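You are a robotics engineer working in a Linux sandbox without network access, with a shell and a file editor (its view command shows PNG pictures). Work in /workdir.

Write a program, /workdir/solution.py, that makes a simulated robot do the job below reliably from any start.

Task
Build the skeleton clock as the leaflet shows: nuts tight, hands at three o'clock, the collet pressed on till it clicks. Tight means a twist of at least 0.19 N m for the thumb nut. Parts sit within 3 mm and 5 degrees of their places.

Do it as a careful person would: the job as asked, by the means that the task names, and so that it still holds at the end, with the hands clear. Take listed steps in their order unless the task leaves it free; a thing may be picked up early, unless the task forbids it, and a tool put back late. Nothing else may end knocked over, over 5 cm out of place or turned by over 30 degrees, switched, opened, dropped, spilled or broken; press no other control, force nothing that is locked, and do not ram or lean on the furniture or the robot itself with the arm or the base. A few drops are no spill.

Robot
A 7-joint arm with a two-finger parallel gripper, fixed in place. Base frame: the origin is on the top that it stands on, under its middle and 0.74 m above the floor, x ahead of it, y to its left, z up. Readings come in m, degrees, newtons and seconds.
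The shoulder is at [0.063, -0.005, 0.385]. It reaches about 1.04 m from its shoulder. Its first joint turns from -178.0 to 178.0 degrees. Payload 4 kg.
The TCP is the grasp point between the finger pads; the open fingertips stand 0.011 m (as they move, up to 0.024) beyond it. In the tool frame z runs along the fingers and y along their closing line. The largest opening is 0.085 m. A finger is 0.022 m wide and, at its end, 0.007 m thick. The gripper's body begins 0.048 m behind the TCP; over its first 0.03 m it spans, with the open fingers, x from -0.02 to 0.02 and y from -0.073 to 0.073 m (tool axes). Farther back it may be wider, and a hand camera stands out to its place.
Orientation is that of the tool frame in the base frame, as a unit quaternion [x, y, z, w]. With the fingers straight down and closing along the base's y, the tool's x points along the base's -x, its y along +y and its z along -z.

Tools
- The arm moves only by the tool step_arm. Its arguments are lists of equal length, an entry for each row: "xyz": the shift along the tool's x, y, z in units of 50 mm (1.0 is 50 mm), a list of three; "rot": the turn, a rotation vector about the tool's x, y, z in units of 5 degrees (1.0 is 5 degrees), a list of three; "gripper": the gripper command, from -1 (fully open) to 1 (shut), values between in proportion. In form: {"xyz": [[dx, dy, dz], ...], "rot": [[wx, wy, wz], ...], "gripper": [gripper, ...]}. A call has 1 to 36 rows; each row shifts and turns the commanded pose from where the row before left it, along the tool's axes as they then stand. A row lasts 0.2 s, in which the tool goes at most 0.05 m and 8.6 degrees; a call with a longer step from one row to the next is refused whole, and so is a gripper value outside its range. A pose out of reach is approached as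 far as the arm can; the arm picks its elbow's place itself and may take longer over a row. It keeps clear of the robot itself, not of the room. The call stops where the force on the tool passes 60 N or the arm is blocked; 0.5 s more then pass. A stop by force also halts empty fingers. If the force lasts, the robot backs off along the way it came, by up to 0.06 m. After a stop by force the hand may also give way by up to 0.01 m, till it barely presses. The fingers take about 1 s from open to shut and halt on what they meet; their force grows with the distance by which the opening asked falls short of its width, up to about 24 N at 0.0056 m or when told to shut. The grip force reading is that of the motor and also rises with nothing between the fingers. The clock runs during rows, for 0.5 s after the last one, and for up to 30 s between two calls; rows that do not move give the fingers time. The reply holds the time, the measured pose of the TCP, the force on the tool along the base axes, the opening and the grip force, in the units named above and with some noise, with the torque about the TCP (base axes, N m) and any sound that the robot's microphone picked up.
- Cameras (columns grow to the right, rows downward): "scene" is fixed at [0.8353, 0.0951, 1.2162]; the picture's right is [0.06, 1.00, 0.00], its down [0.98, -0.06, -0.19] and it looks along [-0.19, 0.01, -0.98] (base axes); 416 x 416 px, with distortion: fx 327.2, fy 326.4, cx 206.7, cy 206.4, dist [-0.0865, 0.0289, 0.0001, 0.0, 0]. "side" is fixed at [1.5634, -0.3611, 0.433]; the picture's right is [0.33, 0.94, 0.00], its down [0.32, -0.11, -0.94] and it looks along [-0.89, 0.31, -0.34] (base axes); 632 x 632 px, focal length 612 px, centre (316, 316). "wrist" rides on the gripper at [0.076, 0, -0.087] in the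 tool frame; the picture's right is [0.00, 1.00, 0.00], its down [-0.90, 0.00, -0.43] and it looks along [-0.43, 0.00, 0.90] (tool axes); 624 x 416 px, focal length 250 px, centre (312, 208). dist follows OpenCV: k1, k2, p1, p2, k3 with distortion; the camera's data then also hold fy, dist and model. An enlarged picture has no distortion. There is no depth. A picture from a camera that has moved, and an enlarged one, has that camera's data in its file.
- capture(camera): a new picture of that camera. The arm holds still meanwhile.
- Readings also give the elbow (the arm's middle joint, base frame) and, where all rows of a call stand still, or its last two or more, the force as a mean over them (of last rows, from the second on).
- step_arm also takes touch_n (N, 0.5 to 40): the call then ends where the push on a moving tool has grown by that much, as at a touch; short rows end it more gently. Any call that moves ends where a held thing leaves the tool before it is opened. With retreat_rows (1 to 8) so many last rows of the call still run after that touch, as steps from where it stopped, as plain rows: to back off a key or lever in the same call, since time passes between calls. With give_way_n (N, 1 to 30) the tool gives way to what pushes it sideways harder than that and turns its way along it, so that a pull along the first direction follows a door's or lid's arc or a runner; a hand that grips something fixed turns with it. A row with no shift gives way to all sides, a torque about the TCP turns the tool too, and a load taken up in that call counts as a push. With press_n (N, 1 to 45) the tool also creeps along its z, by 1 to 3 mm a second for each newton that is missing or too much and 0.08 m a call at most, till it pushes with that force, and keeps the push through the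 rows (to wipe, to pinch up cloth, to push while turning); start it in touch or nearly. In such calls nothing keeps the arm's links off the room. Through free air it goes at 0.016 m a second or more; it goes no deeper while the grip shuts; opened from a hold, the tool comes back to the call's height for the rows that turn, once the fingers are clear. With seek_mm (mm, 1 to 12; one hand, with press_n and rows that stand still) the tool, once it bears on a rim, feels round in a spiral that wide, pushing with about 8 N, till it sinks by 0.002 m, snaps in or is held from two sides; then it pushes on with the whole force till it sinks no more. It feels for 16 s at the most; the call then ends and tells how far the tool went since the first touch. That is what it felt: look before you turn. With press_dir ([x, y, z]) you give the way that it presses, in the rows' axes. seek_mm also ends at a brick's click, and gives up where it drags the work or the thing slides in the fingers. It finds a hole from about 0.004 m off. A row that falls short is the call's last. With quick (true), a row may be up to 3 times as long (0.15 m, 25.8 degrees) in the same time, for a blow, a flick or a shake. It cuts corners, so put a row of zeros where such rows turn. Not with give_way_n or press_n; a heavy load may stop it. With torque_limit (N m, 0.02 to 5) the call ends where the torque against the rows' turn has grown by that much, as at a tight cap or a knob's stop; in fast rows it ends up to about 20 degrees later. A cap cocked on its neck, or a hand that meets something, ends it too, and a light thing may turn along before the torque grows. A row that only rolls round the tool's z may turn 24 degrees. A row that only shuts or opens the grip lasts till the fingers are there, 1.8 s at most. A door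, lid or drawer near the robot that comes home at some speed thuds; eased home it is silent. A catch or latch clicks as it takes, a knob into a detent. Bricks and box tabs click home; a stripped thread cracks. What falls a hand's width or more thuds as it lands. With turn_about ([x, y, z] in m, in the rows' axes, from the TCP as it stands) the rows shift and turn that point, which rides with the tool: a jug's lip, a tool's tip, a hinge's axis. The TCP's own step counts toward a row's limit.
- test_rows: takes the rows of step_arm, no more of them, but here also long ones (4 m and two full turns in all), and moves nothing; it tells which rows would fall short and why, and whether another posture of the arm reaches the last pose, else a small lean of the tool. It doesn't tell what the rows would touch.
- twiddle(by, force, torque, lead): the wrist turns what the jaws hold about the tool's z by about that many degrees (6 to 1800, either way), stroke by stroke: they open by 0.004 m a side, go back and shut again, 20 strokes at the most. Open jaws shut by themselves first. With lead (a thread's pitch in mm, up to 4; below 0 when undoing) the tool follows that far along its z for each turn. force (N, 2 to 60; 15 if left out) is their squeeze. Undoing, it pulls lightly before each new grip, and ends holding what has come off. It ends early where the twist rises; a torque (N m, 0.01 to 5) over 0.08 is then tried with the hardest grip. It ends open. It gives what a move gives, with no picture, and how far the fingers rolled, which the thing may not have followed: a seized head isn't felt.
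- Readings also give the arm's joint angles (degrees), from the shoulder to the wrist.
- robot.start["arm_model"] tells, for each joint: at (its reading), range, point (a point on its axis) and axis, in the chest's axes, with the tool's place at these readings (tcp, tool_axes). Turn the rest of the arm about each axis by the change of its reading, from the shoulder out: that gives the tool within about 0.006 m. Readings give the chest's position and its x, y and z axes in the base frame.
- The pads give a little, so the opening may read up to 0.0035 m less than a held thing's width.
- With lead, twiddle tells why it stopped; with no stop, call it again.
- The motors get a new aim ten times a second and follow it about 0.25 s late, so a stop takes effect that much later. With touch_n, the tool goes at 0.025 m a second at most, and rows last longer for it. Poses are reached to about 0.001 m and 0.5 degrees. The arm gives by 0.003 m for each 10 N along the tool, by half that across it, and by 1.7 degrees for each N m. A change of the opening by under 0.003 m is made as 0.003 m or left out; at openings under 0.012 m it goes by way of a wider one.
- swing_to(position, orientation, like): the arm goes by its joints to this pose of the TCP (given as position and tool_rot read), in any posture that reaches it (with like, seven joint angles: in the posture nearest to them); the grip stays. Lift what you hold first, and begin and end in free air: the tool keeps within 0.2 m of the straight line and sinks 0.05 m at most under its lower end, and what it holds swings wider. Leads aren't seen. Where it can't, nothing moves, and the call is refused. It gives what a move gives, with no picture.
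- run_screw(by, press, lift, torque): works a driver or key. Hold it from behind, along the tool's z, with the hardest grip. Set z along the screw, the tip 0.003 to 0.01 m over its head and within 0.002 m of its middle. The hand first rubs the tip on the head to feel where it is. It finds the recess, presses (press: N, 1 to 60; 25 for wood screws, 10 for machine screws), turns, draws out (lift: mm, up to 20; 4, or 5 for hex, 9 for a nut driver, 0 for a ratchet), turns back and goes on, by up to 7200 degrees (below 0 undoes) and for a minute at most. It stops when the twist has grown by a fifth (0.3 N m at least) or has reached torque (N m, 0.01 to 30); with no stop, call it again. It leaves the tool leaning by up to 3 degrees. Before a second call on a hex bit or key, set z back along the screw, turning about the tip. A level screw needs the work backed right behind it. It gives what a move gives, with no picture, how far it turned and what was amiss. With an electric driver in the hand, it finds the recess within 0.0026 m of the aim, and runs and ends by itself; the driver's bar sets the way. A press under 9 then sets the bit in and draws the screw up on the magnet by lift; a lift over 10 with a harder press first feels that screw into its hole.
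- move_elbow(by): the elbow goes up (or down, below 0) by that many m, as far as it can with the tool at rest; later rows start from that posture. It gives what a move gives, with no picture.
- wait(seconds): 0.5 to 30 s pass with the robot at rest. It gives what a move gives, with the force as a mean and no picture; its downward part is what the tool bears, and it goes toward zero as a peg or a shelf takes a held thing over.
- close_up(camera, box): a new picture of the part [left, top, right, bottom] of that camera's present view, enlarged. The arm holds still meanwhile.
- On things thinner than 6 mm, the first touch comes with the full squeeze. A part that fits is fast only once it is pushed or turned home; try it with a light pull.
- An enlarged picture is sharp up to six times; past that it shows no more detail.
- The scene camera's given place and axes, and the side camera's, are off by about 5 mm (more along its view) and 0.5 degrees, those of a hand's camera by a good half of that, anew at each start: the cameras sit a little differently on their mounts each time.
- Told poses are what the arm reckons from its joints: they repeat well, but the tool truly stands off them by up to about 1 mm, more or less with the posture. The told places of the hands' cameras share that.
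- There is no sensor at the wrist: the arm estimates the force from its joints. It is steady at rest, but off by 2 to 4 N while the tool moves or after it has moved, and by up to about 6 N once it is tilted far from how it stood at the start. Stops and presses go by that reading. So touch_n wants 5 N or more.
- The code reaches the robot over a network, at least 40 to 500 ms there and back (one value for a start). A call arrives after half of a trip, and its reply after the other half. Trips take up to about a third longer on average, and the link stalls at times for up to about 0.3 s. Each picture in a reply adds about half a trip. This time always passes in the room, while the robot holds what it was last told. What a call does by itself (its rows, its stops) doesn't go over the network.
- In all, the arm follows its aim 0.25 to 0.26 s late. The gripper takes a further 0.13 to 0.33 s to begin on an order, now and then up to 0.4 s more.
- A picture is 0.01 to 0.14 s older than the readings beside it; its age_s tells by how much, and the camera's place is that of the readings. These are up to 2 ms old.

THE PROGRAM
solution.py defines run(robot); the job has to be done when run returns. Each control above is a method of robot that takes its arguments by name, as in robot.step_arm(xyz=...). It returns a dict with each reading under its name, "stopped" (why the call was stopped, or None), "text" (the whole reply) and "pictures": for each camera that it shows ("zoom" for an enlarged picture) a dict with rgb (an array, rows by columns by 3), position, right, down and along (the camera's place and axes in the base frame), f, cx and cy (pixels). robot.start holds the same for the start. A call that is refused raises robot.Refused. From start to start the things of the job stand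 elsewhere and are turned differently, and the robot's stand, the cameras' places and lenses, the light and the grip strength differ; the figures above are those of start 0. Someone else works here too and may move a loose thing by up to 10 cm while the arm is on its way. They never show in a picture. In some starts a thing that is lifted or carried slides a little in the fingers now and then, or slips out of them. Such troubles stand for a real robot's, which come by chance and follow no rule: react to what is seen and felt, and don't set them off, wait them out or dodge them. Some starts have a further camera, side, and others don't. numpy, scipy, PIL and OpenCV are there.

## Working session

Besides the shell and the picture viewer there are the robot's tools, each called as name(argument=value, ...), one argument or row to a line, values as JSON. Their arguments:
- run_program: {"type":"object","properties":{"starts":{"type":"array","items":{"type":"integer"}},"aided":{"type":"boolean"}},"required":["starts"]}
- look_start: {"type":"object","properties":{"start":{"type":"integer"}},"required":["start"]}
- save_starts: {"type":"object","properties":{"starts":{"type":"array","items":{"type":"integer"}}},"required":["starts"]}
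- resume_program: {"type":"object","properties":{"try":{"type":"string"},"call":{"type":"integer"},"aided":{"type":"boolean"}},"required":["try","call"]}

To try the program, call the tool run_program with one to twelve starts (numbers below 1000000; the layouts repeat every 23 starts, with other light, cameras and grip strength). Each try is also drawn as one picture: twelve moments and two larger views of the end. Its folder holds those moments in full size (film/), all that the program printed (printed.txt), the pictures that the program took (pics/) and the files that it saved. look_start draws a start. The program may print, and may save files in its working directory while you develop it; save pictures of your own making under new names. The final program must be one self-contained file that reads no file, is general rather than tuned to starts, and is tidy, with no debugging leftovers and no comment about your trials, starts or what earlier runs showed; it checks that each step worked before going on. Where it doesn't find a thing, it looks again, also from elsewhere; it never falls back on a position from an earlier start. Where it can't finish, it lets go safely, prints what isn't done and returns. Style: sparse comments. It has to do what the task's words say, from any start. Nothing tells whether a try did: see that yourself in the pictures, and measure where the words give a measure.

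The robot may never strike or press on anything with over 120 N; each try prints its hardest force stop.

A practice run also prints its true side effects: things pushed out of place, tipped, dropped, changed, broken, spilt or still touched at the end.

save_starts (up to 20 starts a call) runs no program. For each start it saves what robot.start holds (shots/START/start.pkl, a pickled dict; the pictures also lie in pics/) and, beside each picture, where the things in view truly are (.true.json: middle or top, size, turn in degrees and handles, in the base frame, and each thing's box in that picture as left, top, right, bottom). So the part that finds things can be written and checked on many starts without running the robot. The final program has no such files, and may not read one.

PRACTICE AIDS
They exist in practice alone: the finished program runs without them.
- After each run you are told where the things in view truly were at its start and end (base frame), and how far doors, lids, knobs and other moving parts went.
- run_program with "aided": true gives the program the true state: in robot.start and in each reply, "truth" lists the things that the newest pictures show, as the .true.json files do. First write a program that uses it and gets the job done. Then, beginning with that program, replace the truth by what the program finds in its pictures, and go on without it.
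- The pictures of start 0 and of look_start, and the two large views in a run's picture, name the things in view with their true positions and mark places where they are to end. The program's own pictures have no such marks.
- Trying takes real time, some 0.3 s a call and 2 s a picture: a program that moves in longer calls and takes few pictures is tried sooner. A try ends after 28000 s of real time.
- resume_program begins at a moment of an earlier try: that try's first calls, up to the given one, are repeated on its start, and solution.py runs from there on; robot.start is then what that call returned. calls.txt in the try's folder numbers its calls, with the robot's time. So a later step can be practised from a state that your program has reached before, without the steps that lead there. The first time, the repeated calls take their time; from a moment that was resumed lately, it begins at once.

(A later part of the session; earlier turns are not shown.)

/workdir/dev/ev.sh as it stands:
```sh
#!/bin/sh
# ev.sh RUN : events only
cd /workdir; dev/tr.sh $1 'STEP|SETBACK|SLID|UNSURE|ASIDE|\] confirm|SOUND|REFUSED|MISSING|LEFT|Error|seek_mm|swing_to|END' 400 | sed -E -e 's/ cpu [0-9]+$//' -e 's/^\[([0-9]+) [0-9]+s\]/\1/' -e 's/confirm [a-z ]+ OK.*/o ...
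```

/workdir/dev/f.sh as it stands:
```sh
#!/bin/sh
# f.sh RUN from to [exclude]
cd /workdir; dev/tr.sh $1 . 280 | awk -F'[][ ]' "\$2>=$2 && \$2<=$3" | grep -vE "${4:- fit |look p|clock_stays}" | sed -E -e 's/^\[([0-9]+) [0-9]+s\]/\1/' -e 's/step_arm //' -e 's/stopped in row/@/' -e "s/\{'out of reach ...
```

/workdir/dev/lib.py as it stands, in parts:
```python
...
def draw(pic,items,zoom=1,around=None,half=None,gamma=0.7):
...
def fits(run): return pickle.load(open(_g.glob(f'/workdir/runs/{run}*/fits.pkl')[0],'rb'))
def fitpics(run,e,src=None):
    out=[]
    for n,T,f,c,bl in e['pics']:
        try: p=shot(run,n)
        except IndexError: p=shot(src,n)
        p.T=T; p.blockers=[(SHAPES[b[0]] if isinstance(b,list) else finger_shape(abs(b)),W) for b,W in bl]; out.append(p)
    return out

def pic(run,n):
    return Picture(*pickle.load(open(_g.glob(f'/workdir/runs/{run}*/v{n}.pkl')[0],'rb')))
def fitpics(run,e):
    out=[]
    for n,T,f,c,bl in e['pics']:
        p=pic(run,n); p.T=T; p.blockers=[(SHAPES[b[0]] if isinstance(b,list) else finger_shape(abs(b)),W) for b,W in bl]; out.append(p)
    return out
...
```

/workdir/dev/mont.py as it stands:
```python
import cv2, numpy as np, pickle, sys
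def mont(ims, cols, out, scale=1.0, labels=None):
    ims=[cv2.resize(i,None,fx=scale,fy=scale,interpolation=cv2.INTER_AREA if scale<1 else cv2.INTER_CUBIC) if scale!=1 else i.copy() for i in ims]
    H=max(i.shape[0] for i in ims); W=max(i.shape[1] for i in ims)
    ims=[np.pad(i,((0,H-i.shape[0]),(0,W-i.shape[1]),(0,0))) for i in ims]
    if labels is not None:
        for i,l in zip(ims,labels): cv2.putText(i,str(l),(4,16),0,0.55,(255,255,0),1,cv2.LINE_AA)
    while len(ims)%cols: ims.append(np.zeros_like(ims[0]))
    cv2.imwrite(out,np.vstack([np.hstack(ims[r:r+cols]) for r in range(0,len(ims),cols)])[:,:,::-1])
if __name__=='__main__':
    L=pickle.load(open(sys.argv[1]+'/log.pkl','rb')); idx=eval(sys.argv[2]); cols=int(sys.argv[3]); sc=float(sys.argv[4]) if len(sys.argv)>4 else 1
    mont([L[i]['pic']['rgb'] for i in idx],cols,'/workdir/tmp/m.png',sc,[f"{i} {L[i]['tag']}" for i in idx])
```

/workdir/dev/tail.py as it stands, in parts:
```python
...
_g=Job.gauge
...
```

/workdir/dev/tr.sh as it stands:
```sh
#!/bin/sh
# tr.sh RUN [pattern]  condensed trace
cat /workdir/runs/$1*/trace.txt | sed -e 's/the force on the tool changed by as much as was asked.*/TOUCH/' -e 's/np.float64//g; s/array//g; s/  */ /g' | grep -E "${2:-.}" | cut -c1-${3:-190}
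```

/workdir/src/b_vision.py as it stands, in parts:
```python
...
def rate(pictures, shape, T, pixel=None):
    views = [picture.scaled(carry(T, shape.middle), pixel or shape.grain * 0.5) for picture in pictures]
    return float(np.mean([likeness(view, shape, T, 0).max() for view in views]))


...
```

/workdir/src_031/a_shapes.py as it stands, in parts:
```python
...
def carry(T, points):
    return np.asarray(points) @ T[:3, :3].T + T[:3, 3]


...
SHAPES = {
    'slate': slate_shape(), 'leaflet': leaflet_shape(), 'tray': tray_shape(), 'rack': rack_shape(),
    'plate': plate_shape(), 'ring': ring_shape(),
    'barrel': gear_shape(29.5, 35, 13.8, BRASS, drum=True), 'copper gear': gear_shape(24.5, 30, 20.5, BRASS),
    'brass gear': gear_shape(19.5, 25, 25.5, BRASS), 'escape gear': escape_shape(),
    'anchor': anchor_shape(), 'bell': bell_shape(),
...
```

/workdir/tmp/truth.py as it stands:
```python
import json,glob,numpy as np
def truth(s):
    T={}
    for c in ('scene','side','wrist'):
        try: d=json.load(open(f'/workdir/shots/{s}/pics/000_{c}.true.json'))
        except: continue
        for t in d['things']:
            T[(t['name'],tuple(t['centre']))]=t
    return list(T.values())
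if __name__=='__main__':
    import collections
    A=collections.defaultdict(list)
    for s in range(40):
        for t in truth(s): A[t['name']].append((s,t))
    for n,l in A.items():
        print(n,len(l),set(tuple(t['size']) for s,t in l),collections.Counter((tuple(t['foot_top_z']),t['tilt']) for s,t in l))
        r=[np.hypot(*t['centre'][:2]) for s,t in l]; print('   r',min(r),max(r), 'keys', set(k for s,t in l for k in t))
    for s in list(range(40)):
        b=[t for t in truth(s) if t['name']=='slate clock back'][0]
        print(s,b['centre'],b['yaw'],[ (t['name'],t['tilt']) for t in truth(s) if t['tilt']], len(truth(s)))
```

run_program(
  starts=[12,27,82,34,56,38,44,36],
)

```text
start 12: the program ran to its end; ended at 1023 s after 403 calls; force stops 0; side effects: none; picture: runs/031_start12/film.png
truly, at the start (base frame, m): slate clock back middle [0.497, -0.023, 0.054], turned 63.0 degrees; clock pillar middle [0.183, -0.052, 0.008], turned -134.0 degrees; clock pillar middle [0.305, -0.109, 0.033], turned 114.0 degrees; clock pillar middle [0.255, -0.055, 0.033], turned 161.0 degrees; clock pillar middle [0.358, -0.124, 0.033], turned 28.0 degrees; spring barrel middle [0.557, 0.199, 0.033], turned 45.0 degrees; large copper gear middle [0.616, 0.12, 0.033], turned -74.0 degrees; small brass gear middle [0.681, 0.062, 0.033], turned 45.0 degrees; steel escape gear middle [0.813, 0.307, 0.024], turned 77.0 degrees; pallet anchor middle [0.752, 0.191, 0.033], turned -52.0 degrees; pierced clock plate middle [0.223, -0.22, 0.023], turned 45.0 degrees; clock bell middle [0.313, -0.356, 0.023], turned 45.0 degrees; chapter ring middle [0.679, 0.283, 0.015], turned 45.0 degrees; hour hand middle [0.769, 0.061, 0.014], turned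 -66.0 degrees; minute hand middle [0.821, 0.211, 0.014], turned 45.0 degrees; thumb nut middle [0.392, -0.232, 0.015], turned -172.0 degrees
truly, at the end (base frame, m): slate clock back middle [0.497, -0.023, 0.054], turned 63.0 degrees; clock pillar middle [0.628, -0.024, 0.04], turned -156.0 degrees; clock pillar middle [0.475, 0.053, 0.04], turned 162.0 degrees; clock pillar middle [0.575, -0.127, 0.04], turned 164.0 degrees; clock pillar middle [0.423, -0.052, 0.04], turned 61.0 degrees; spring barrel middle [0.569, -0.059, 0.04], turned 17.0 degrees; large copper gear middle [0.53, -0.04, 0.04], turned -83.0 degrees; small brass gear middle [0.513, -0.005, 0.04], turned 34.0 degrees; steel escape gear middle [0.481, -0.015, 0.04], turned 72.0 degrees; pallet anchor middle [0.457, -0.003, 0.04], turned 63.0 degrees; pierced clock plate middle [0.525, -0.037, 0.066], turned 63.0 degrees; clock bell middle [0.405, 0.024, 0.05], turned 78.0 degrees; chapter ring middle [0.53, -0.039, 0.074], turned 64.0 degrees; hour hand middle [0.536, -0.026, 0.084], turned -26.0 degrees; minute hand middle [0.506, -0.028, 0.094], turned 64.0 degrees; thumb nut middle [0.392, -0.232, 0.015], turned -172.0 degrees

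start 27: the program ran to its end; ended at 947 s after 368 calls; force stops 0; side effects: none; picture: runs/031_start27/film.png
truly, at the start (base frame, m): slate clock back middle [0.516, -0.058, 0.054], turned -141.0 degrees; clock pillar middle [0.247, -0.082, 0.033], turned 135.0 degrees; clock pillar middle [0.36, -0.22, 0.033], turned 90.0 degrees; clock pillar middle [0.265, -0.054, 0.033], turned 98.0 degrees; clock pillar middle [0.322, -0.104, 0.033], turned -109.0 degrees; spring barrel middle [0.573, 0.198, 0.033], turned 48.0 degrees; large copper gear middle [0.644, 0.135, 0.033], turned 48.0 degrees; small brass gear middle [0.7, 0.056, 0.033], turned 98.0 degrees; steel escape gear middle [0.696, -0.051, 0.024], turned 146.0 degrees; pallet anchor middle [0.787, 0.194, 0.033], turned -174.0 degrees; pierced clock plate middle [0.216, -0.234, 0.023], turned 45.0 degrees; clock bell middle [0.306, -0.37, 0.023], turned 45.0 degrees; chapter ring middle [0.69, 0.288, 0.015], turned 48.0 degrees; hour hand middle [0.874, 0.155, 0.014], turned -30.0 degrees; minute hand middle [0.836, 0.224, 0.014], turned 48.0 degrees; thumb nut middle [0.383, -0.252, 0.015], turned 139.0 degrees
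truly, at the end (base frame, m): slate clock back middle [0.516, -0.058, 0.054], turned -141.0 degrees; clock pillar middle [0.397, -0.005, 0.04], turned 148.0 degrees; clock pillar middle [0.505, -0.137, 0.04], turned 100.0 degrees; clock pillar middle [0.486, 0.069, 0.04], turned 77.0 degrees; clock pillar middle [0.595, -0.062, 0.04], turned -85.0 degrees; spring barrel middle [0.464, 0.004, 0.04], turned 40.0 degrees; large copper gear middle [0.493, -0.03, 0.04], turned 55.0 degrees; small brass gear middle [0.494, -0.069, 0.04], turned 51.0 degrees; steel escape gear middle [0.527, -0.072, 0.04], turned 170.0 degrees; pallet anchor middle [0.545, -0.093, 0.04], turned -140.0 degrees; pierced clock plate middle [0.495, -0.034, 0.066], turned -141.0 degrees; clock bell middle [0.581, -0.138, 0.05], turned 69.0 degrees; chapter ring middle [0.493, -0.03, 0.074], turned -141.0 degrees; hour hand middle [0.48, -0.04, 0.084], turned 129.0 degrees; minute hand middle [0.51, -0.05, 0.094], turned -139.0 degrees; thumb nut middle [0.383, -0.252, 0.015], turned 139.0 degrees

start 82: the program ran to its end; ended at 1047 s after 411 calls; force stops 0; side effects: none; picture: runs/031_start82/film.png
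truly, at the start (base frame, m): slate clock back middle [0.515, -0.034, 0.054], turned 45.0 degrees; clock pillar middle [0.221, -0.086, 0.008], turned 46.0 degrees; clock pillar middle [0.412, -0.278, 0.033], turned 170.0 degrees; clock pillar middle [0.281, -0.088, 0.033], turned -145.0 degrees; clock pillar middle [0.317, -0.123, 0.033], turned -134.0 degrees; spring barrel middle [0.593, 0.164, 0.033], turned 45.0 degrees; large copper gear middle [0.66, 0.097, 0.033], turned 45.0 degrees; small brass gear middle [0.74, 0.009, 0.033], turned -156.0 degrees; steel escape gear middle [0.909, 0.253, 0.024], turned 61.0 degrees; pallet anchor middle [0.788, 0.145, 0.033], turned 118.0 degrees; pierced clock plate middle [0.258, -0.255, 0.023], turned 45.0 degrees; clock bell middle [0.641, -0.175, 0.014], turned 67.0 degrees; chapter ring middle [0.714, 0.248, 0.015], turned 45.0 degrees; hour hand middle [0.897, 0.077, 0.007], turned -143.0 degrees; minute hand middle [0.857, 0.176, 0.014], turned 45.0 degrees; thumb nut middle [0.39, -0.237, 0.015], turned -135.0 degrees
truly, at the end (base frame, m): slate clock back middle [0.515, -0.034, 0.054], turned 45.0 degrees; clock pillar middle [0.638, -0.076, 0.04], turned 50.0 degrees; clock pillar middle [0.557, -0.158, 0.04], turned -177.0 degrees; clock pillar middle [0.518, 0.045, 0.04], turned -130.0 degrees; clock pillar middle [0.437, -0.037, 0.04], turned -104.0 degrees; spring barrel middle [0.572, -0.091, 0.04], turned 31.0 degrees; large copper gear middle [0.541, -0.06, 0.04], turned 46.0 degrees; small brass gear middle [0.537, -0.022, 0.04], turned 174.0 degrees; steel escape gear middle [0.502, -0.022, 0.04], turned 43.0 degrees; pallet anchor middle [0.483, -0.002, 0.04], turned 45.0 degrees; pierced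 clock plate middle [0.537, -0.056, 0.066], turned 45.0 degrees; clock bell middle [0.441, 0.039, 0.05], turned 112.0 degrees; chapter ring middle [0.541, -0.06, 0.074], turned 45.0 degrees; hour hand middle [0.552, -0.049, 0.084], turned -45.0 degrees; minute hand middle [0.522, -0.041, 0.093], turned 44.0 degrees; thumb nut middle [0.39, -0.237, 0.015], turned -135.0 degrees

start 34: the program ran to its end; ended at 1309 s after 477 calls; force stops 0; side effects: none; picture: runs/031_start34/film.png
truly, at the start (base frame, m): slate clock back middle [0.545, -0.071, 0.054], turned -124.0 degrees; clock pillar middle [0.304, -0.097, 0.033], turned 133.0 degrees; clock pillar middle [0.347, -0.221, 0.033], turned 48.0 degrees; clock pillar middle [0.193, -0.116, 0.007], turned 47.0 degrees; clock pillar middle [0.347, -0.155, 0.033], turned -166.0 degrees; spring barrel middle [0.593, 0.164, 0.033], turned 45.0 degrees; large copper gear middle [0.66, 0.097, 0.033], turned 45.0 degrees; small brass gear middle [0.716, 0.026, 0.033], turned 45.0 degrees; steel escape gear middle [0.944, 0.192, 0.024], turned -68.0 degrees; pallet anchor middle [0.757, 0.113, 0.033], turned 45.0 degrees; pierced clock plate middle [0.25, -0.264, 0.023], turned 46.0 degrees; clock bell middle [0.343, -0.398, 0.023], turned 46.0 degrees; chapter ring middle [0.693, 0.241, 0.015], turned -137.0 degrees; hour hand middle [0.863, 0.073, 0.014], turned 114.0 degrees; minute hand middle [0.857, 0.176, 0.014], turned 45.0 degrees; thumb nut middle [0.381, -0.243, 0.015], turned -134.0 degrees
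truly, at the end (base frame, m): slate clock back middle [0.545, -0.071, 0.054], turned -124.0 degrees; clock pillar middle [0.482, 0.043, 0.04], turned 173.0 degrees; clock pillar middle [0.557, -0.149, 0.04], turned 59.0 degrees; clock pillar middle [0.417, -0.053, 0.04], turned 118.0 degrees; clock pillar middle [0.623, -0.054, 0.04], turned -155.0 degrees; spring barrel middle [0.479, -0.026, 0.04], turned 10.0 degrees; large copper gear middle [0.515, -0.051, 0.04], turned 41.0 degrees; small brass gear middle [0.527, -0.088, 0.04], turned 25.0 degrees; steel escape gear middle [0.56, -0.081, 0.04], turned -33.0 degrees; pallet anchor middle [0.582, -0.097, 0.04], turned -124.0 degrees; pierced clock plate middle [0.52, -0.054, 0.066], turned -124.0 degrees; clock bell middle [0.543, -0.041, 0.063], turned 156.0 degrees; chapter ring middle [0.693, 0.241, 0.015], turned -137.0 degrees; hour hand middle [0.863, 0.073, 0.014], turned 114.0 degrees; minute hand middle [0.857, 0.176, 0.014], turned 45.0 degrees; thumb nut middle [0.381, -0.243, 0.015], turned -134.0 degrees
Not done: bell, nut, ring, hour hand, minute hand, collet

start 56: the program ran to its end; ended at 1039 s after 396 calls; force stops 0; side effects: none; picture: runs/031_start56/film.png
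truly, at the start (base frame, m): slate clock back middle [0.54, -0.098, 0.054], turned 51.0 degrees; clock pillar middle [0.219, -0.168, 0.033], turned 134.0 degrees; clock pillar middle [0.26, -0.209, 0.033], turned 22.0 degrees; clock pillar middle [0.318, -0.147, 0.033], turned 38.0 degrees; clock pillar middle [0.363, -0.329, 0.033], turned -47.0 degrees; spring barrel middle [0.56, 0.134, 0.033], turned 44.0 degrees; large copper gear middle [0.626, 0.066, 0.033], turned 44.0 degrees; small brass gear middle [0.682, -0.006, 0.033], turned 44.0 degrees; steel escape gear middle [0.753, -0.042, 0.033], turned 72.0 degrees; pallet anchor middle [0.782, 0.099, 0.033], turned -121.0 degrees; pierced clock plate middle [0.221, -0.296, 0.023], turned 47.0 degrees; clock bell middle [0.316, -0.429, 0.023], turned 47.0 degrees; chapter ring middle [0.693, 0.255, 0.015], turned -122.0 degrees; hour hand middle [0.844, 0.035, 0.013], turned 69.0 degrees; minute hand middle [0.824, 0.142, 0.014], turned 44.0 degrees; thumb nut middle [0.352, -0.274, 0.015], turned -133.0 degrees
truly, at the end (base frame, m): slate clock back middle [0.54, -0.098, 0.054], turned 51.0 degrees; clock pillar middle [0.667, -0.127, 0.04], turned 154.0 degrees; clock pillar middle [0.535, -0.019, 0.04], turned 73.0 degrees; clock pillar middle [0.462, -0.108, 0.04], turned 58.0 degrees; clock pillar middle [0.593, -0.216, 0.04], turned -42.0 degrees; spring barrel middle [0.602, -0.148, 0.04], turned 21.0 degrees; large copper gear middle [0.568, -0.121, 0.04], turned 36.0 degrees; small brass gear middle [0.56, -0.083, 0.04], turned 21.0 degrees; steel escape gear middle [0.526, -0.086, 0.04], turned 79.0 degrees; pallet anchor middle [0.505, -0.069, 0.04], turned 51.0 degrees; pierced clock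 plate middle [0.564, -0.117, 0.066], turned 51.0 degrees; clock bell middle [0.459, -0.032, 0.05], turned 83.0 degrees; chapter ring middle [0.569, -0.121, 0.074], turned 50.0 degrees; hour hand middle [0.578, -0.109, 0.084], turned -39.0 degrees; minute hand middle [0.548, -0.104, 0.093], turned 51.0 degrees; thumb nut middle [0.352, -0.274, 0.015], turned -133.0 degrees

start 38: the program ran to its end; ended at 1492 s after 475 calls; force stops 0; side effects: none; picture: runs/031_start38/film.png
truly, at the start (base frame, m): slate clock back middle [0.586, 0.037, 0.054], turned 45.0 degrees; clock pillar middle [0.354, -0.06, 0.033], turned 45.0 degrees; clock pillar middle [0.463, -0.255, 0.033], turned 126.0 degrees; clock pillar middle [0.38, 0.011, 0.033], turned 113.0 degrees; clock pillar middle [0.423, -0.044, 0.033], turned 49.0 degrees; spring barrel middle [0.663, 0.235, 0.033], turned 45.0 degrees; large copper gear middle [0.73, 0.168, 0.033], turned 45.0 degrees; small brass gear middle [0.787, 0.097, 0.033], turned 45.0 degrees; steel escape gear middle [0.636, 0.149, 0.024], turned 46.0 degrees; pallet anchor middle [0.839, 0.198, 0.033], turned -87.0 degrees; pierced clock plate middle [0.329, -0.184, 0.023], turned 45.0 degrees; clock bell middle [0.223, -0.278, 0.014], turned -103.0 degrees; chapter ring middle [0.785, 0.318, 0.015], turned 45.0 degrees; hour hand middle [0.975, 0.128, 0.005], turned -72.0 degrees; minute hand middle [0.927, 0.247, 0.014], turned 45.0 degrees; thumb nut middle [0.477, -0.157, 0.015], turned 106.0 degrees
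truly, at the end (base frame, m): slate clock back middle [0.586, 0.037, 0.054], turned 45.0 degrees; clock pillar middle [0.71, -0.005, 0.04], turned 75.0 degrees; clock pillar middle [0.627, -0.086, 0.04], turned 141.0 degrees; clock pillar middle [0.59, 0.116, 0.04], turned 143.0 degrees; clock pillar middle [0.507, 0.034, 0.04], turned 79.0 degrees; spring barrel middle [0.643, -0.02, 0.04], turned 29.0 degrees; large copper gear middle [0.612, 0.011, 0.04], turned 30.0 degrees; small brass gear middle [0.607, 0.049, 0.04], turned 1.0 degrees; steel escape gear middle [0.573, 0.05, 0.04], turned 73.0 degrees; pallet anchor middle [0.554, 0.069, 0.04], turned 46.0 degrees; pierced clock plate middle [0.609, 0.015, 0.066], turned 45.0 degrees; clock bell middle [0.512, 0.11, 0.05], turned -43.0 degrees; chapter ring middle [0.612, 0.011, 0.074], turned 45.0 degrees; hour hand middle [0.623, 0.022, 0.084], turned -45.0 degrees; minute hand middle [0.593, 0.03, 0.093], turned 45.0 degrees; thumb nut middle [0.477, -0.157, 0.015], turned 106.0 degrees

start 44: the program ran to its end; ended at 1247 s after 470 calls; force stops 0; side effects: none; picture: runs/031_start44/film.png
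truly, at the start (base frame, m): slate clock back middle [0.537, -0.156, 0.054], turned 50.0 degrees; clock pillar middle [0.266, -0.179, 0.033], turned 122.0 degrees; clock pillar middle [0.365, -0.232, 0.033], turned 172.0 degrees; clock pillar middle [0.162, -0.097, 0.024], turned 161.0 degrees; clock pillar middle [0.384, -0.378, 0.033], turned 102.0 degrees; spring barrel middle [0.593, 0.093, 0.033], turned 45.0 degrees; large copper gear middle [0.66, 0.026, 0.033], turned 45.0 degrees; small brass gear middle [0.716, -0.044, 0.033], turned 45.0 degrees; steel escape gear middle [0.776, -0.115, 0.024], turned -178.0 degrees; pallet anchor middle [0.825, 0.084, 0.033], turned 141.0 degrees; pierced clock plate middle [0.256, -0.324, 0.023], turned 45.0 degrees; clock bell middle [0.345, -0.46, 0.023], turned 45.0 degrees; chapter ring middle [0.74, 0.188, 0.015], turned -45.0 degrees; hour hand middle [0.881, 0.01, 0.016], turned 37.0 degrees; minute hand middle [0.857, 0.105, 0.014], turned 45.0 degrees; thumb nut middle [0.41, -0.315, 0.015], turned -166.0 degrees
truly, at the end (base frame, m): slate clock back middle [0.537, -0.156, 0.054], turned 50.0 degrees; clock pillar middle [0.534, -0.077, 0.04], turned 172.0 degrees; clock pillar middle [0.459, -0.165, 0.04], turned -153.0 degrees; clock pillar middle [0.664, -0.187, 0.04], turned 111.0 degrees; clock pillar middle [0.589, -0.275, 0.04], turned 107.0 degrees; spring barrel middle [0.599, -0.207, 0.04], turned 21.0 degrees; large copper gear middle [0.566, -0.18, 0.04], turned 20.0 degrees; small brass gear middle [0.557, -0.141, 0.04], turned 35.0 degrees; steel escape gear middle [0.523, -0.144, 0.04], turned -168.0 degrees; pallet anchor middle [0.503, -0.127, 0.04], turned 50.0 degrees; pierced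 clock plate middle [0.562, -0.176, 0.066], turned 50.0 degrees; clock bell middle [0.458, -0.089, 0.05], turned 104.0 degrees; chapter ring middle [0.566, -0.18, 0.074], turned 50.0 degrees; hour hand middle [0.576, -0.168, 0.084], turned -40.0 degrees; minute hand middle [0.545, -0.162, 0.093], turned 49.0 degrees; thumb nut middle [0.41, -0.315, 0.015], turned -163.0 degrees

start 36: the program ran to its end; ended at 618 s after 223 calls; force stops 0; side effects: none; picture: runs/031_start36/film.png
truly, at the start (base frame, m): slate clock back middle [0.515, -0.034, 0.054], turned 45.0 degrees; clock pillar middle [0.221, -0.086, 0.008], turned 46.0 degrees; clock pillar middle [0.412, -0.278, 0.033], turned 170.0 degrees; clock pillar middle [0.281, -0.088, 0.033], turned -145.0 degrees; clock pillar middle [0.317, -0.123, 0.033], turned -134.0 degrees; spring barrel middle [0.593, 0.164, 0.033], turned 45.0 degrees; large copper gear middle [0.66, 0.097, 0.033], turned 45.0 degrees; small brass gear middle [0.74, 0.009, 0.033], turned -156.0 degrees; steel escape gear middle [0.909, 0.253, 0.024], turned 61.0 degrees; pallet anchor middle [0.788, 0.145, 0.033], turned 118.0 degrees; pierced clock plate middle [0.258, -0.255, 0.023], turned 45.0 degrees; clock bell middle [0.641, -0.175, 0.014], turned 67.0 degrees; chapter ring middle [0.714, 0.248, 0.015], turned 45.0 degrees; hour hand middle [0.897, 0.077, 0.007], turned -143.0 degrees; minute hand middle [0.857, 0.176, 0.014], turned 45.0 degrees; thumb nut middle [0.39, -0.237, 0.015], turned -135.0 degrees
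truly, at the end (base frame, m): slate clock back middle [0.515, -0.034, 0.054], turned 45.0 degrees; clock pillar middle [0.237, -0.432, 0.007], turned 23.0 degrees; clock pillar middle [0.556, -0.157, 0.04], turned 170.0 degrees; clock pillar middle [0.518, 0.044, 0.04], turned -100.0 degrees; clock pillar middle [0.437, -0.037, 0.04], turned -104.0 degrees; spring barrel middle [0.593, 0.164, 0.033], turned 45.0 degrees; large copper gear middle [0.66, 0.097, 0.033], turned 45.0 degrees; small brass gear middle [0.74, 0.009, 0.033], turned -156.0 degrees; steel escape gear middle [0.909, 0.253, 0.024], turned 61.0 degrees; pallet anchor middle [0.788, 0.145, 0.033], turned 118.0 degrees; pierced clock plate middle [0.258, -0.255, 0.023], turned 45.0 degrees; clock bell middle [0.641, -0.175, 0.014], turned 67.0 degrees; chapter ring middle [0.714, 0.248, 0.015], turned 45.0 degrees; hour hand middle [0.897, 0.077, 0.007], turned -143.0 degrees; minute hand middle [0.857, 0.176, 0.014], turned 45.0 degrees; thumb nut middle [0.39, -0.237, 0.015], turned -135.0 degrees
Not done: pillar, barrel, copper gear, brass gear, escape gear, anchor, plate, bell, nut, ring, hour hand, minute hand, collet
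```

```bash
cd /workdir; for s in 36 34 38 44 82 12 27 56; do echo "== $s"; dev/ev.sh 031_start$s 64 | sed -E 's/(;[0-9]+ ![a-z ]+ is not where it was)+/;GONE/g' | cut -c1-1300; done
```

```text
== 36
0 pillar;11 MISSING ['pillar'] ok;pil pil 79 pillar;90 !pillar slipped out;90 pillar;94 ASIDE;108 !no rest for the pillar here;108 pillar held;110 gauged pillar [ 2.5 -0.1 4. ] [ 0.1 18.6 0.3] 0.99 SLID ;115 pillar;124 !arm did not get there;124 pillar;131 swing_to 0 {'position': [0.4071053092307313, -0.413663999284;138 !arm did not get there;138 pillar;151 !arm did not get there;151 pillar;164 !arm did not get there;164 pillar;177 !arm did not get there;177 pillar;190 !arm did not get there;190 pillar;203 !arm did not get there;207 !arm did not get there;211 !arm did not get there;215 !arm did not get there;219 !arm did not get there;223 !arm did not get there;223 END cpu 292 mem 419;
== 34
0 pillar;11 MISSING ['pillar'] ok;pil pil 83 pillar;87 ASIDE;107 pillar;120 !pillar slipped out;120 pillar;GONE;126 MISSING ['pillar'] ok;148 barrel;157 !barrel slipped out;bar cop bra esc anc pla 280 bell;299 gauged bell [-0.7 0. 1.1] [-0.2 5.8 0. ] 0.59 SLID ;301 gauged bell [-0.8 -0.2 0.2] [ 0.5 3.1 -0.2] 0.59 SLID ;307 SEEK;309 SEEK;311 SEEK;312 !bell did not go down;312 bell held;315 !bell slipped out;315 bell;GONE;377 MISSING ['bell'];GONE;431 MISSING ['bell'];433 MISSING ['bell'];435 MISSING ['bell'];438 MISSING ['bell'];GONE;444 MISSING ['bell'];GONE;452 MISSING ['bell'];GONE;476 swing_to 0 {'position': [0.4071053092307313, -0.413663999284;477 END cpu 468 mem 416;
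== 38
pil pil pil pil bar cop 131 brass gear;143 !brass gear slipped out;bra 167 escape gear;176 !escape gear slipped out;176 escape gear;GONE;198 ASIDE;esc 234 anchor;238 !views of the anchor disagree;238 anchor;GONE;242 MISSING ['anchor'];246 ASIDE;261 anchor;265 ASIDE;anc pla bel nut rin hou min 443 collet;472 SOUND snap ok;475 END cpu 411 mem 400;
== 44
pil pil pil 78 pillar;99 !pillar slipped out;99 pillar;bar cop bra esc 200 anchor;212 !anchor slipped out;212 anchor;GONE ok;pla 256 bell;267 !bell slipped out;267 bell;280 !bell slipped out;bel nut rin 352 hour hand;357 ASIDE;hou 396 minute hand;409 !fingers missed the minute hand;409 minute hand;GONE ok;438 collet;467 SOUND snap ok;470 END cpu 266 mem 413;
== 82
0 pillar;11 MISSING ['pillar'] ok;pil 66 pillar;80 gauged pillar [-0.1 -0.2 15.1] [-0. 0.3 0. ] 0.97 SLID  ok;pil bar cop bra esc anc pla bel nut rin 305 hour hand;309 ASIDE;321 !hour hand slipped out;321 hour hand;325 ASIDE;hou min 385 collet;408 SOUND snap ok;411 END cpu 243 mem 440;
== 12
0 pillar;11 MISSING ['pillar'] ok;pil pil pil 104 barrel;116 gauged barrel [ 0.6 -0.1 4.7] [-0.4 -0.5 2.3] 0.82 SLID  ok;cop bra esc anc pla bel 256 nut;268 gauged nut [ 0.6 -0. 14.3] [ 0. -15.8 0. ] 0.82 SLID ;271 gauged nut [ 0.6 0.2 -5.1] [ 0.2 23.9 -0. ] 0.35 SLID UNSURE;nut rin hou min 372 collet;400 SOUND snap ok;403 END cpu 188 mem 412;
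== 27
pil pil pil pil bar cop bra esc anc pla bel nut rin hou 311 minute hand;325 gauged minute hand [-1. 0.8 -1.3] [-0.2 0.7 1.2] 0.79 SLID  ok;335 collet;365 SOUND snap ok;368 END cpu 174 mem 423;
== 56
0 pillar;11 MISSING ['hour hand'];11 MISSING ['hour hand'];33 MISSING ['hour hand'];33 MISSING ['hour hand'] ok;pil pil pil bar cop bra esc 194 anchor;204 !anchor slipped out;anc pla bel nut rin 312 hour hand;323 MISSING ['hour hand'];323 MISSING ['hour hand'] ok;min 368 collet;393 SOUND snap ok;396 END cpu 204 mem 413;
```

```bash
cd /workdir; dev/f.sh 031_start36 104 140 ' fit |look p|clock_stays' 150 | sed -E 's/F \[[^]]*\] //'; echo; dev/f.sh 031_start34 296 316 'look p|clock_stays' 170
```

```text
104 3 [ 147.2 -399.8 56.6] w 14.7 [-72 78 15 56 -12 96 8] 
105 16 T [ 147.6 -399.8 30.3] w 14.7 [-72 81 15 54 -12 95 8] @ 9: TOUCH
106 10 T [ 147.4 -400. 28. ] w 14.7 [-72 81 15 54 -12 95 8] @ 3: TOUCH
107 9 T [ 147.5 -400. 25.2] w 14.7 [-72 81 15 54 -12 95 7] @ 3: TOUCH
108 8 T [ 147.5 -400.1 24.5] w 14.7 [-72 82 15 54 -12 95 7] @ 3: TOUCH
108 SETBACK no rest for the pillar here
108 STEP pillar held cpu 195
109 12 [ 234.2 -425. 65.3] w 14.7 [-61 57 13 87 -13 53 11] 
110 gauged pillar [ 2.5 -0.1 4. ] [ 0.1 18.6 0.3] 0.99 SLID 
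111 5 [ 236.2 -430.5 57.3] w 14.7 [-62 71 13 60 -11 83 8] 
112 16 T [ 236.1 -431. 26.5] w 14.7 [-62 75 13 59 -12 81 8] @ 11: TOUCH
113 9 T [ 236.1 -430.9 26.5] w 14.7 [-62 74 13 59 -12 81 8] @ 3: TOUCH
113 release at [-486.9 -69.2 15.2]
114 1 [ 236.1 -430.9 26.4] w 22.7 [-62 74 13 59 -12 81 8] 
115 7 [ 248.7 -460.1 75.1] w 22.7 [-63 74 13 50 -11 91 6] 
115 STEP pillar cpu 196
116 11 [ 309.3 -385.1 116.5] w 59.8 [-41 45 24 105 -29 37 15] 
118 10 [ 152.6 -450.1 108. ] w 59.8 [-64 46 21 104 -27 35 34] 
119 identified 10s pillar [ 246.4 -455.4 7.3] lean 90 0.90 2
119 grasp 7.2s cost 36.1 [-68. 445. 28. 1. 45. 5.] -> [ -9.5 592.6 62.8 -64.9 -45.2 0. ] hold at [-7. 0. -2.] 
120 13 [ 217.6 -407.8 80. ] w 36.0 [-113 83 -49 145 -13 -77 56] OOR 'row 10 (row 10: joint 4 at its end (1 is at the shoulder); short 
121 move_elbow 0 {'by': 0.2} [ 217.7 -407.9 80.1] w 36.0 [-112 82 -48 145 -12 -76 54] OOR 'row 1'}
122 24 [ 217.6 -407.8 83.4] w 36.0 [-118 89 -58 145 -17 -80 67] OOR 'row 1 (row 1: joint 4 at its end (1 is at the shoulder); short by
123 move_elbow 0 {'by': 0.2} [ 218. -408.6 83.4] w 36.0 [-116 86 -54 145 -15 -78 62] OOR 'row 1'}
124 7 [ 216.2 -401.8 67.7] w 36.0 [-118 93 -56 145 -14 -82 69] OOR 'row 4 (row 4: joint 4 at its end (1 is at the shoulder); short by 0
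124 SETBACK the arm did not get there
124 STEP pillar cpu 213
125 move_elbow 0 {'by': 0.2} [ 216.7 -402.5 67.8] w 36.0 [-116 90 -53 145 -12 -80 64] OOR 'row 1'}
126 13 [ 151.4 -449.7 115.3] w 59.8 [-112 60 -56 103 -118 -54 139] 
128 move_elbow 0 {'by': 0.2} [ 151.3 -449.8 115.5] w 59.8 [ -94 46 -24 104 -150 -36 164] OOR 'row 1'}
129 19 [ 406.7 -413. 380.5] w 59.8 [ -78 47 -66 64 -138 -92 152] 
130 move_elbow 0 {'by': 0.2} [ 406.9 -413.4 380.6] w 59.8 [ -59 34 -18 65 -170 -82 173] OOR 'row 1'}
131 swing_to 0 {'position': [0.4071053092307313, -0.41366399928424813, 0.38], 'like': [-49.99999999999999, 35, 0, 60, 0, 85, 0], 'orientation': [0.906
132 14 [ 309.2 -386.5 108.4] w 59.8 [-58 44 0 104 0 32 -11] 
133 identified 5s pillar [ 246.1 -455.4 7.2] lean 90 0.89 2
133 grasp 6.2s cost 36.1 [-68.1 444.9 28. 1. 45. 5. ] -> [ -9.5 592.6 62.8 -64.9 -45.2 0. ] hold at [-7. -0. -2.] 
134 13 [ 216.4 -402.3 73.5] w 36.0 [-127 124 -86 145 158 98 -69] OOR 'row 10 (row 10: joint 2, 4 at its end (1 is at the shoulder); sho
135 move_elbow 0 {'by': 0.2} [ 216.4 -402.7 73.5] w 36.0 [-124 104 -68 145 161 86 -95] OOR 'row 1'}
136 24 [ 216.5 -402.7 74.6] w 36.0 [-127 116 -79 145 158 93 -79] OOR 'row 1 (row 1: joint 4 at its end (1 is at the shoulder); short b
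137 move_elbow 0 {'by': 0.2} [ 216.6 -403.6 74.6] w 36.0 [-123 102 -66 145 161 86 -98] OOR 'row 1'}
138 7 [ 215.1 -396. 60.2] w 36.0 [-129 126 -82 145 161 97 -69] OOR 'row 4 (row 4: joint 2, 4 at its end (1 is at the shoulder); short b
138 SETBACK the arm did not get there
138 STEP pillar cpu 224
139 move_elbow 0 {'by': 0.2} [ 214.7 -396.8 60.1] w 36.0 [-125 108 -68 145 163 88 -91] OOR 'row 1'}
140 24 [ 214.7 -396.9 60.2] w 59.8 [-125 108 -68 145 163 88 -91] OOR 'row 1 (row 1: joint 4 at its end (1 is at the shoulder); short b

296 1 [ 343.5 -396.8 54.2] F [-3.3 2.6 1.5] w 14.0 [-45 54 16 99 -24 31 6] 
297 3 [ 343.4 -397.3 76.8] F [-4.2 0.6 -1.9] w 14.0 [-44 51 17 99 -24 34 5] 
298 31 [ 631.1 -129.2 174.9] F [-1.9 -0.1 -0.9] w 14.0 [-8 50 9 73 -8 57 4] 
299 fit gauge bell #869 [ 633.5 -128.9 128.5] yaw 55.6 lean 5.7 moved [ 1.6 -0.5 -0.9] 5.8 score 0.59
299 fit gauge bell #870 [ 634.3 -129. 128.3] yaw 55.6 lean 8.9 moved [-0.8 0.2 -1.4] 0.9 score 0.63
299 fit gauge bell #871 [ 634. -129. 128.3] yaw 55.6 lean 7.9 moved [ 0.5 -0.2 -1.2] 3.9 score 0.63
299 fit gauge bell #872 [ 634.6 -129.1 128.6] yaw 55.6 lean 9.7 moved [-0.6 0.1 -3.1] 1.7 score 0.64
299 gauged bell [-0.7 0. 1.1] [-0.2 5.8 0. ] 0.59 SLID 
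300 8 [ 632.6 -129.3 119.9] F [-0.7 0.8 0. ] w 14.0 [-9 58 8 66 -8 62 5] 
301 fit gauge bell #873 [ 631.7 -127.7 73.4] yaw 55.7 lean 3.2 moved [ 0.6 0.3 -0.1] 3.2 score 0.59
301 fit gauge bell #874 [ 630.9 -127.8 72.2] yaw 55.6 lean 4.2 moved [-0.1 0.2 -1.3] 4.2 score 0.65
301 fit gauge bell #875 [ 626.8 -127.4 67.4] yaw 55.9 lean 14.5 moved [ 0.7 -0.7 1.4] 2.5 score 0.64
301 fit gauge bell #876 [ 630.3 -127.7 71.7] yaw 55.6 lean 4.0 moved [ 1. -0.1 -1.9] 8.0 score 0.65
301 gauged bell [-0.8 -0.2 0.2] [ 0.5 3.1 -0.2] 0.59 SLID 
302 3 [ 635.4 -129.9 117.5] F [-1.2 -0.3 0.1] w 14.0 [-9 61 9 60 -8 68 4] 
303 3 [ 635.5 -129.9 117.5] F [-1.2 -0.3 0.1] w 14.0 [-9 61 9 60 -8 68 4] 
304 3 [ 634.6 -129.5 117.6] F [-0.7 0.5 1.2] w 14.0 [-9 61 9 60 -8 68 4] 
305 12 T [ 635. -129.3 116.4] F [-1.2 0.4 0.1] w 14.0 [-9 62 9 60 -8 68 4] @ 3: TOUCH
306 11 T [ 634.3 -129.7 85.4] F [-2.3 1.6 6.2] w 14.0 [-9 64 8 61 -8 65 4] 
307 4 {'press_n': 8, 'seek_mm': 4, 'press_dir': [0.15604451845972683, -0.004702147353942542, 0.987738830900625]} [ 633.4 -129.8 85. ] F [ 2. 3.1 11.3] w 14.0 [-10 64 8 62
308 4 T [ 633.4 -129.9 84.9] F [ 1.5 3.2 15.5] w 14.0 [-9 63 8 62 -8 63 4] 
309 4 {'press_n': 8, 'seek_mm': 4, 'press_dir': [0.14473713157721052, 0.00039599762401425556, 0.9894700631796209]} [ 634.2 -129.8 84.8] F [0.5 0.9 7.4] w 14.0 [-9 64 8 60
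310 3 T [ 634.4 -129.9 84.7] F [-1.2 1.3 12.2] w 14.0 [-9 64 8 60 -7 66 4] 
311 4 {'press_n': 8, 'seek_mm': 4, 'press_dir': [0.16461746790787848, -0.015935880715745497, 0.9862287447470856]} [ 633.6 -129. 84.8] F [-1.3 -0.5 8.5] w 14.0 [-9 64 8 62
312 4 [ 631.3 -127.4 117.3] F [-2.3 -0.2 -2.1] w 14.0 [-8 61 8 62 -6 67 3] 
312 SETBACK the bell did not go down
312 STEP bell held cpu 196
313 14 [ 491.2 -160.8 205.3] F [-0.7 0.1 1.3] w 14.0 [-17 34 6 100 -4 46 16] 
315 16 [529.6 -33.1 205.8] F [0. 0.8 1.8] w 0.0 [ 11 36 23 99 -18 49 -52] @ 14: the held thing left the tool; the commanded pose is now the measured one {'stopped in row 
315 SETBACK the bell slipped out
315 STEP bell cpu 196
316 16 [ 490.9 -160.9 204.7] F [-2.2 -0.6 0.6] w 40.0 [-17 34 5 100 -4 46 16] 
```

```bash
cd /workdir; cat > /tmp/v.py <<'E'
exec(open('/workdir/dev/lib.py').read())
run='031_start34'; L=fits(run); ims=[]
for n in (299,301,314):
    es=[e for e in L if e['who']=='gauge' and e['pics'][0][0]==n]
    if es:
        p=fitpics(run,es[0])[0]; e=max(es,key=lambda e:rate([p],SHAPES['bell'],e['T']))
        ims.append(draw(p,[(SHAPES['bell'],e['T'])],330,carry(e['T'],SHAPES['bell'].middle),45))
ns=sorted(int(f.split('/v')[-1][:-4]) for f in _g.glob(f'/workdir/runs/{run}/v*.pkl')); print([n for n in ns if 280<n<345])
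for n in [n for n in ns if n>315][:12:2][-5:]:
    p=pic(run,n); ims.append(draw(p,[],330,np.array([543,-41,63.]),90))
mont(ims,4,'/workdir/tmp/m.png',1,['']*len(ims))
E
python3 /tmp/v.py
```

```text
[284, 287, 299, 301, 314, 317, 319, 321, 323, 325, 327, 329, 331, 333, 335, 337]
```

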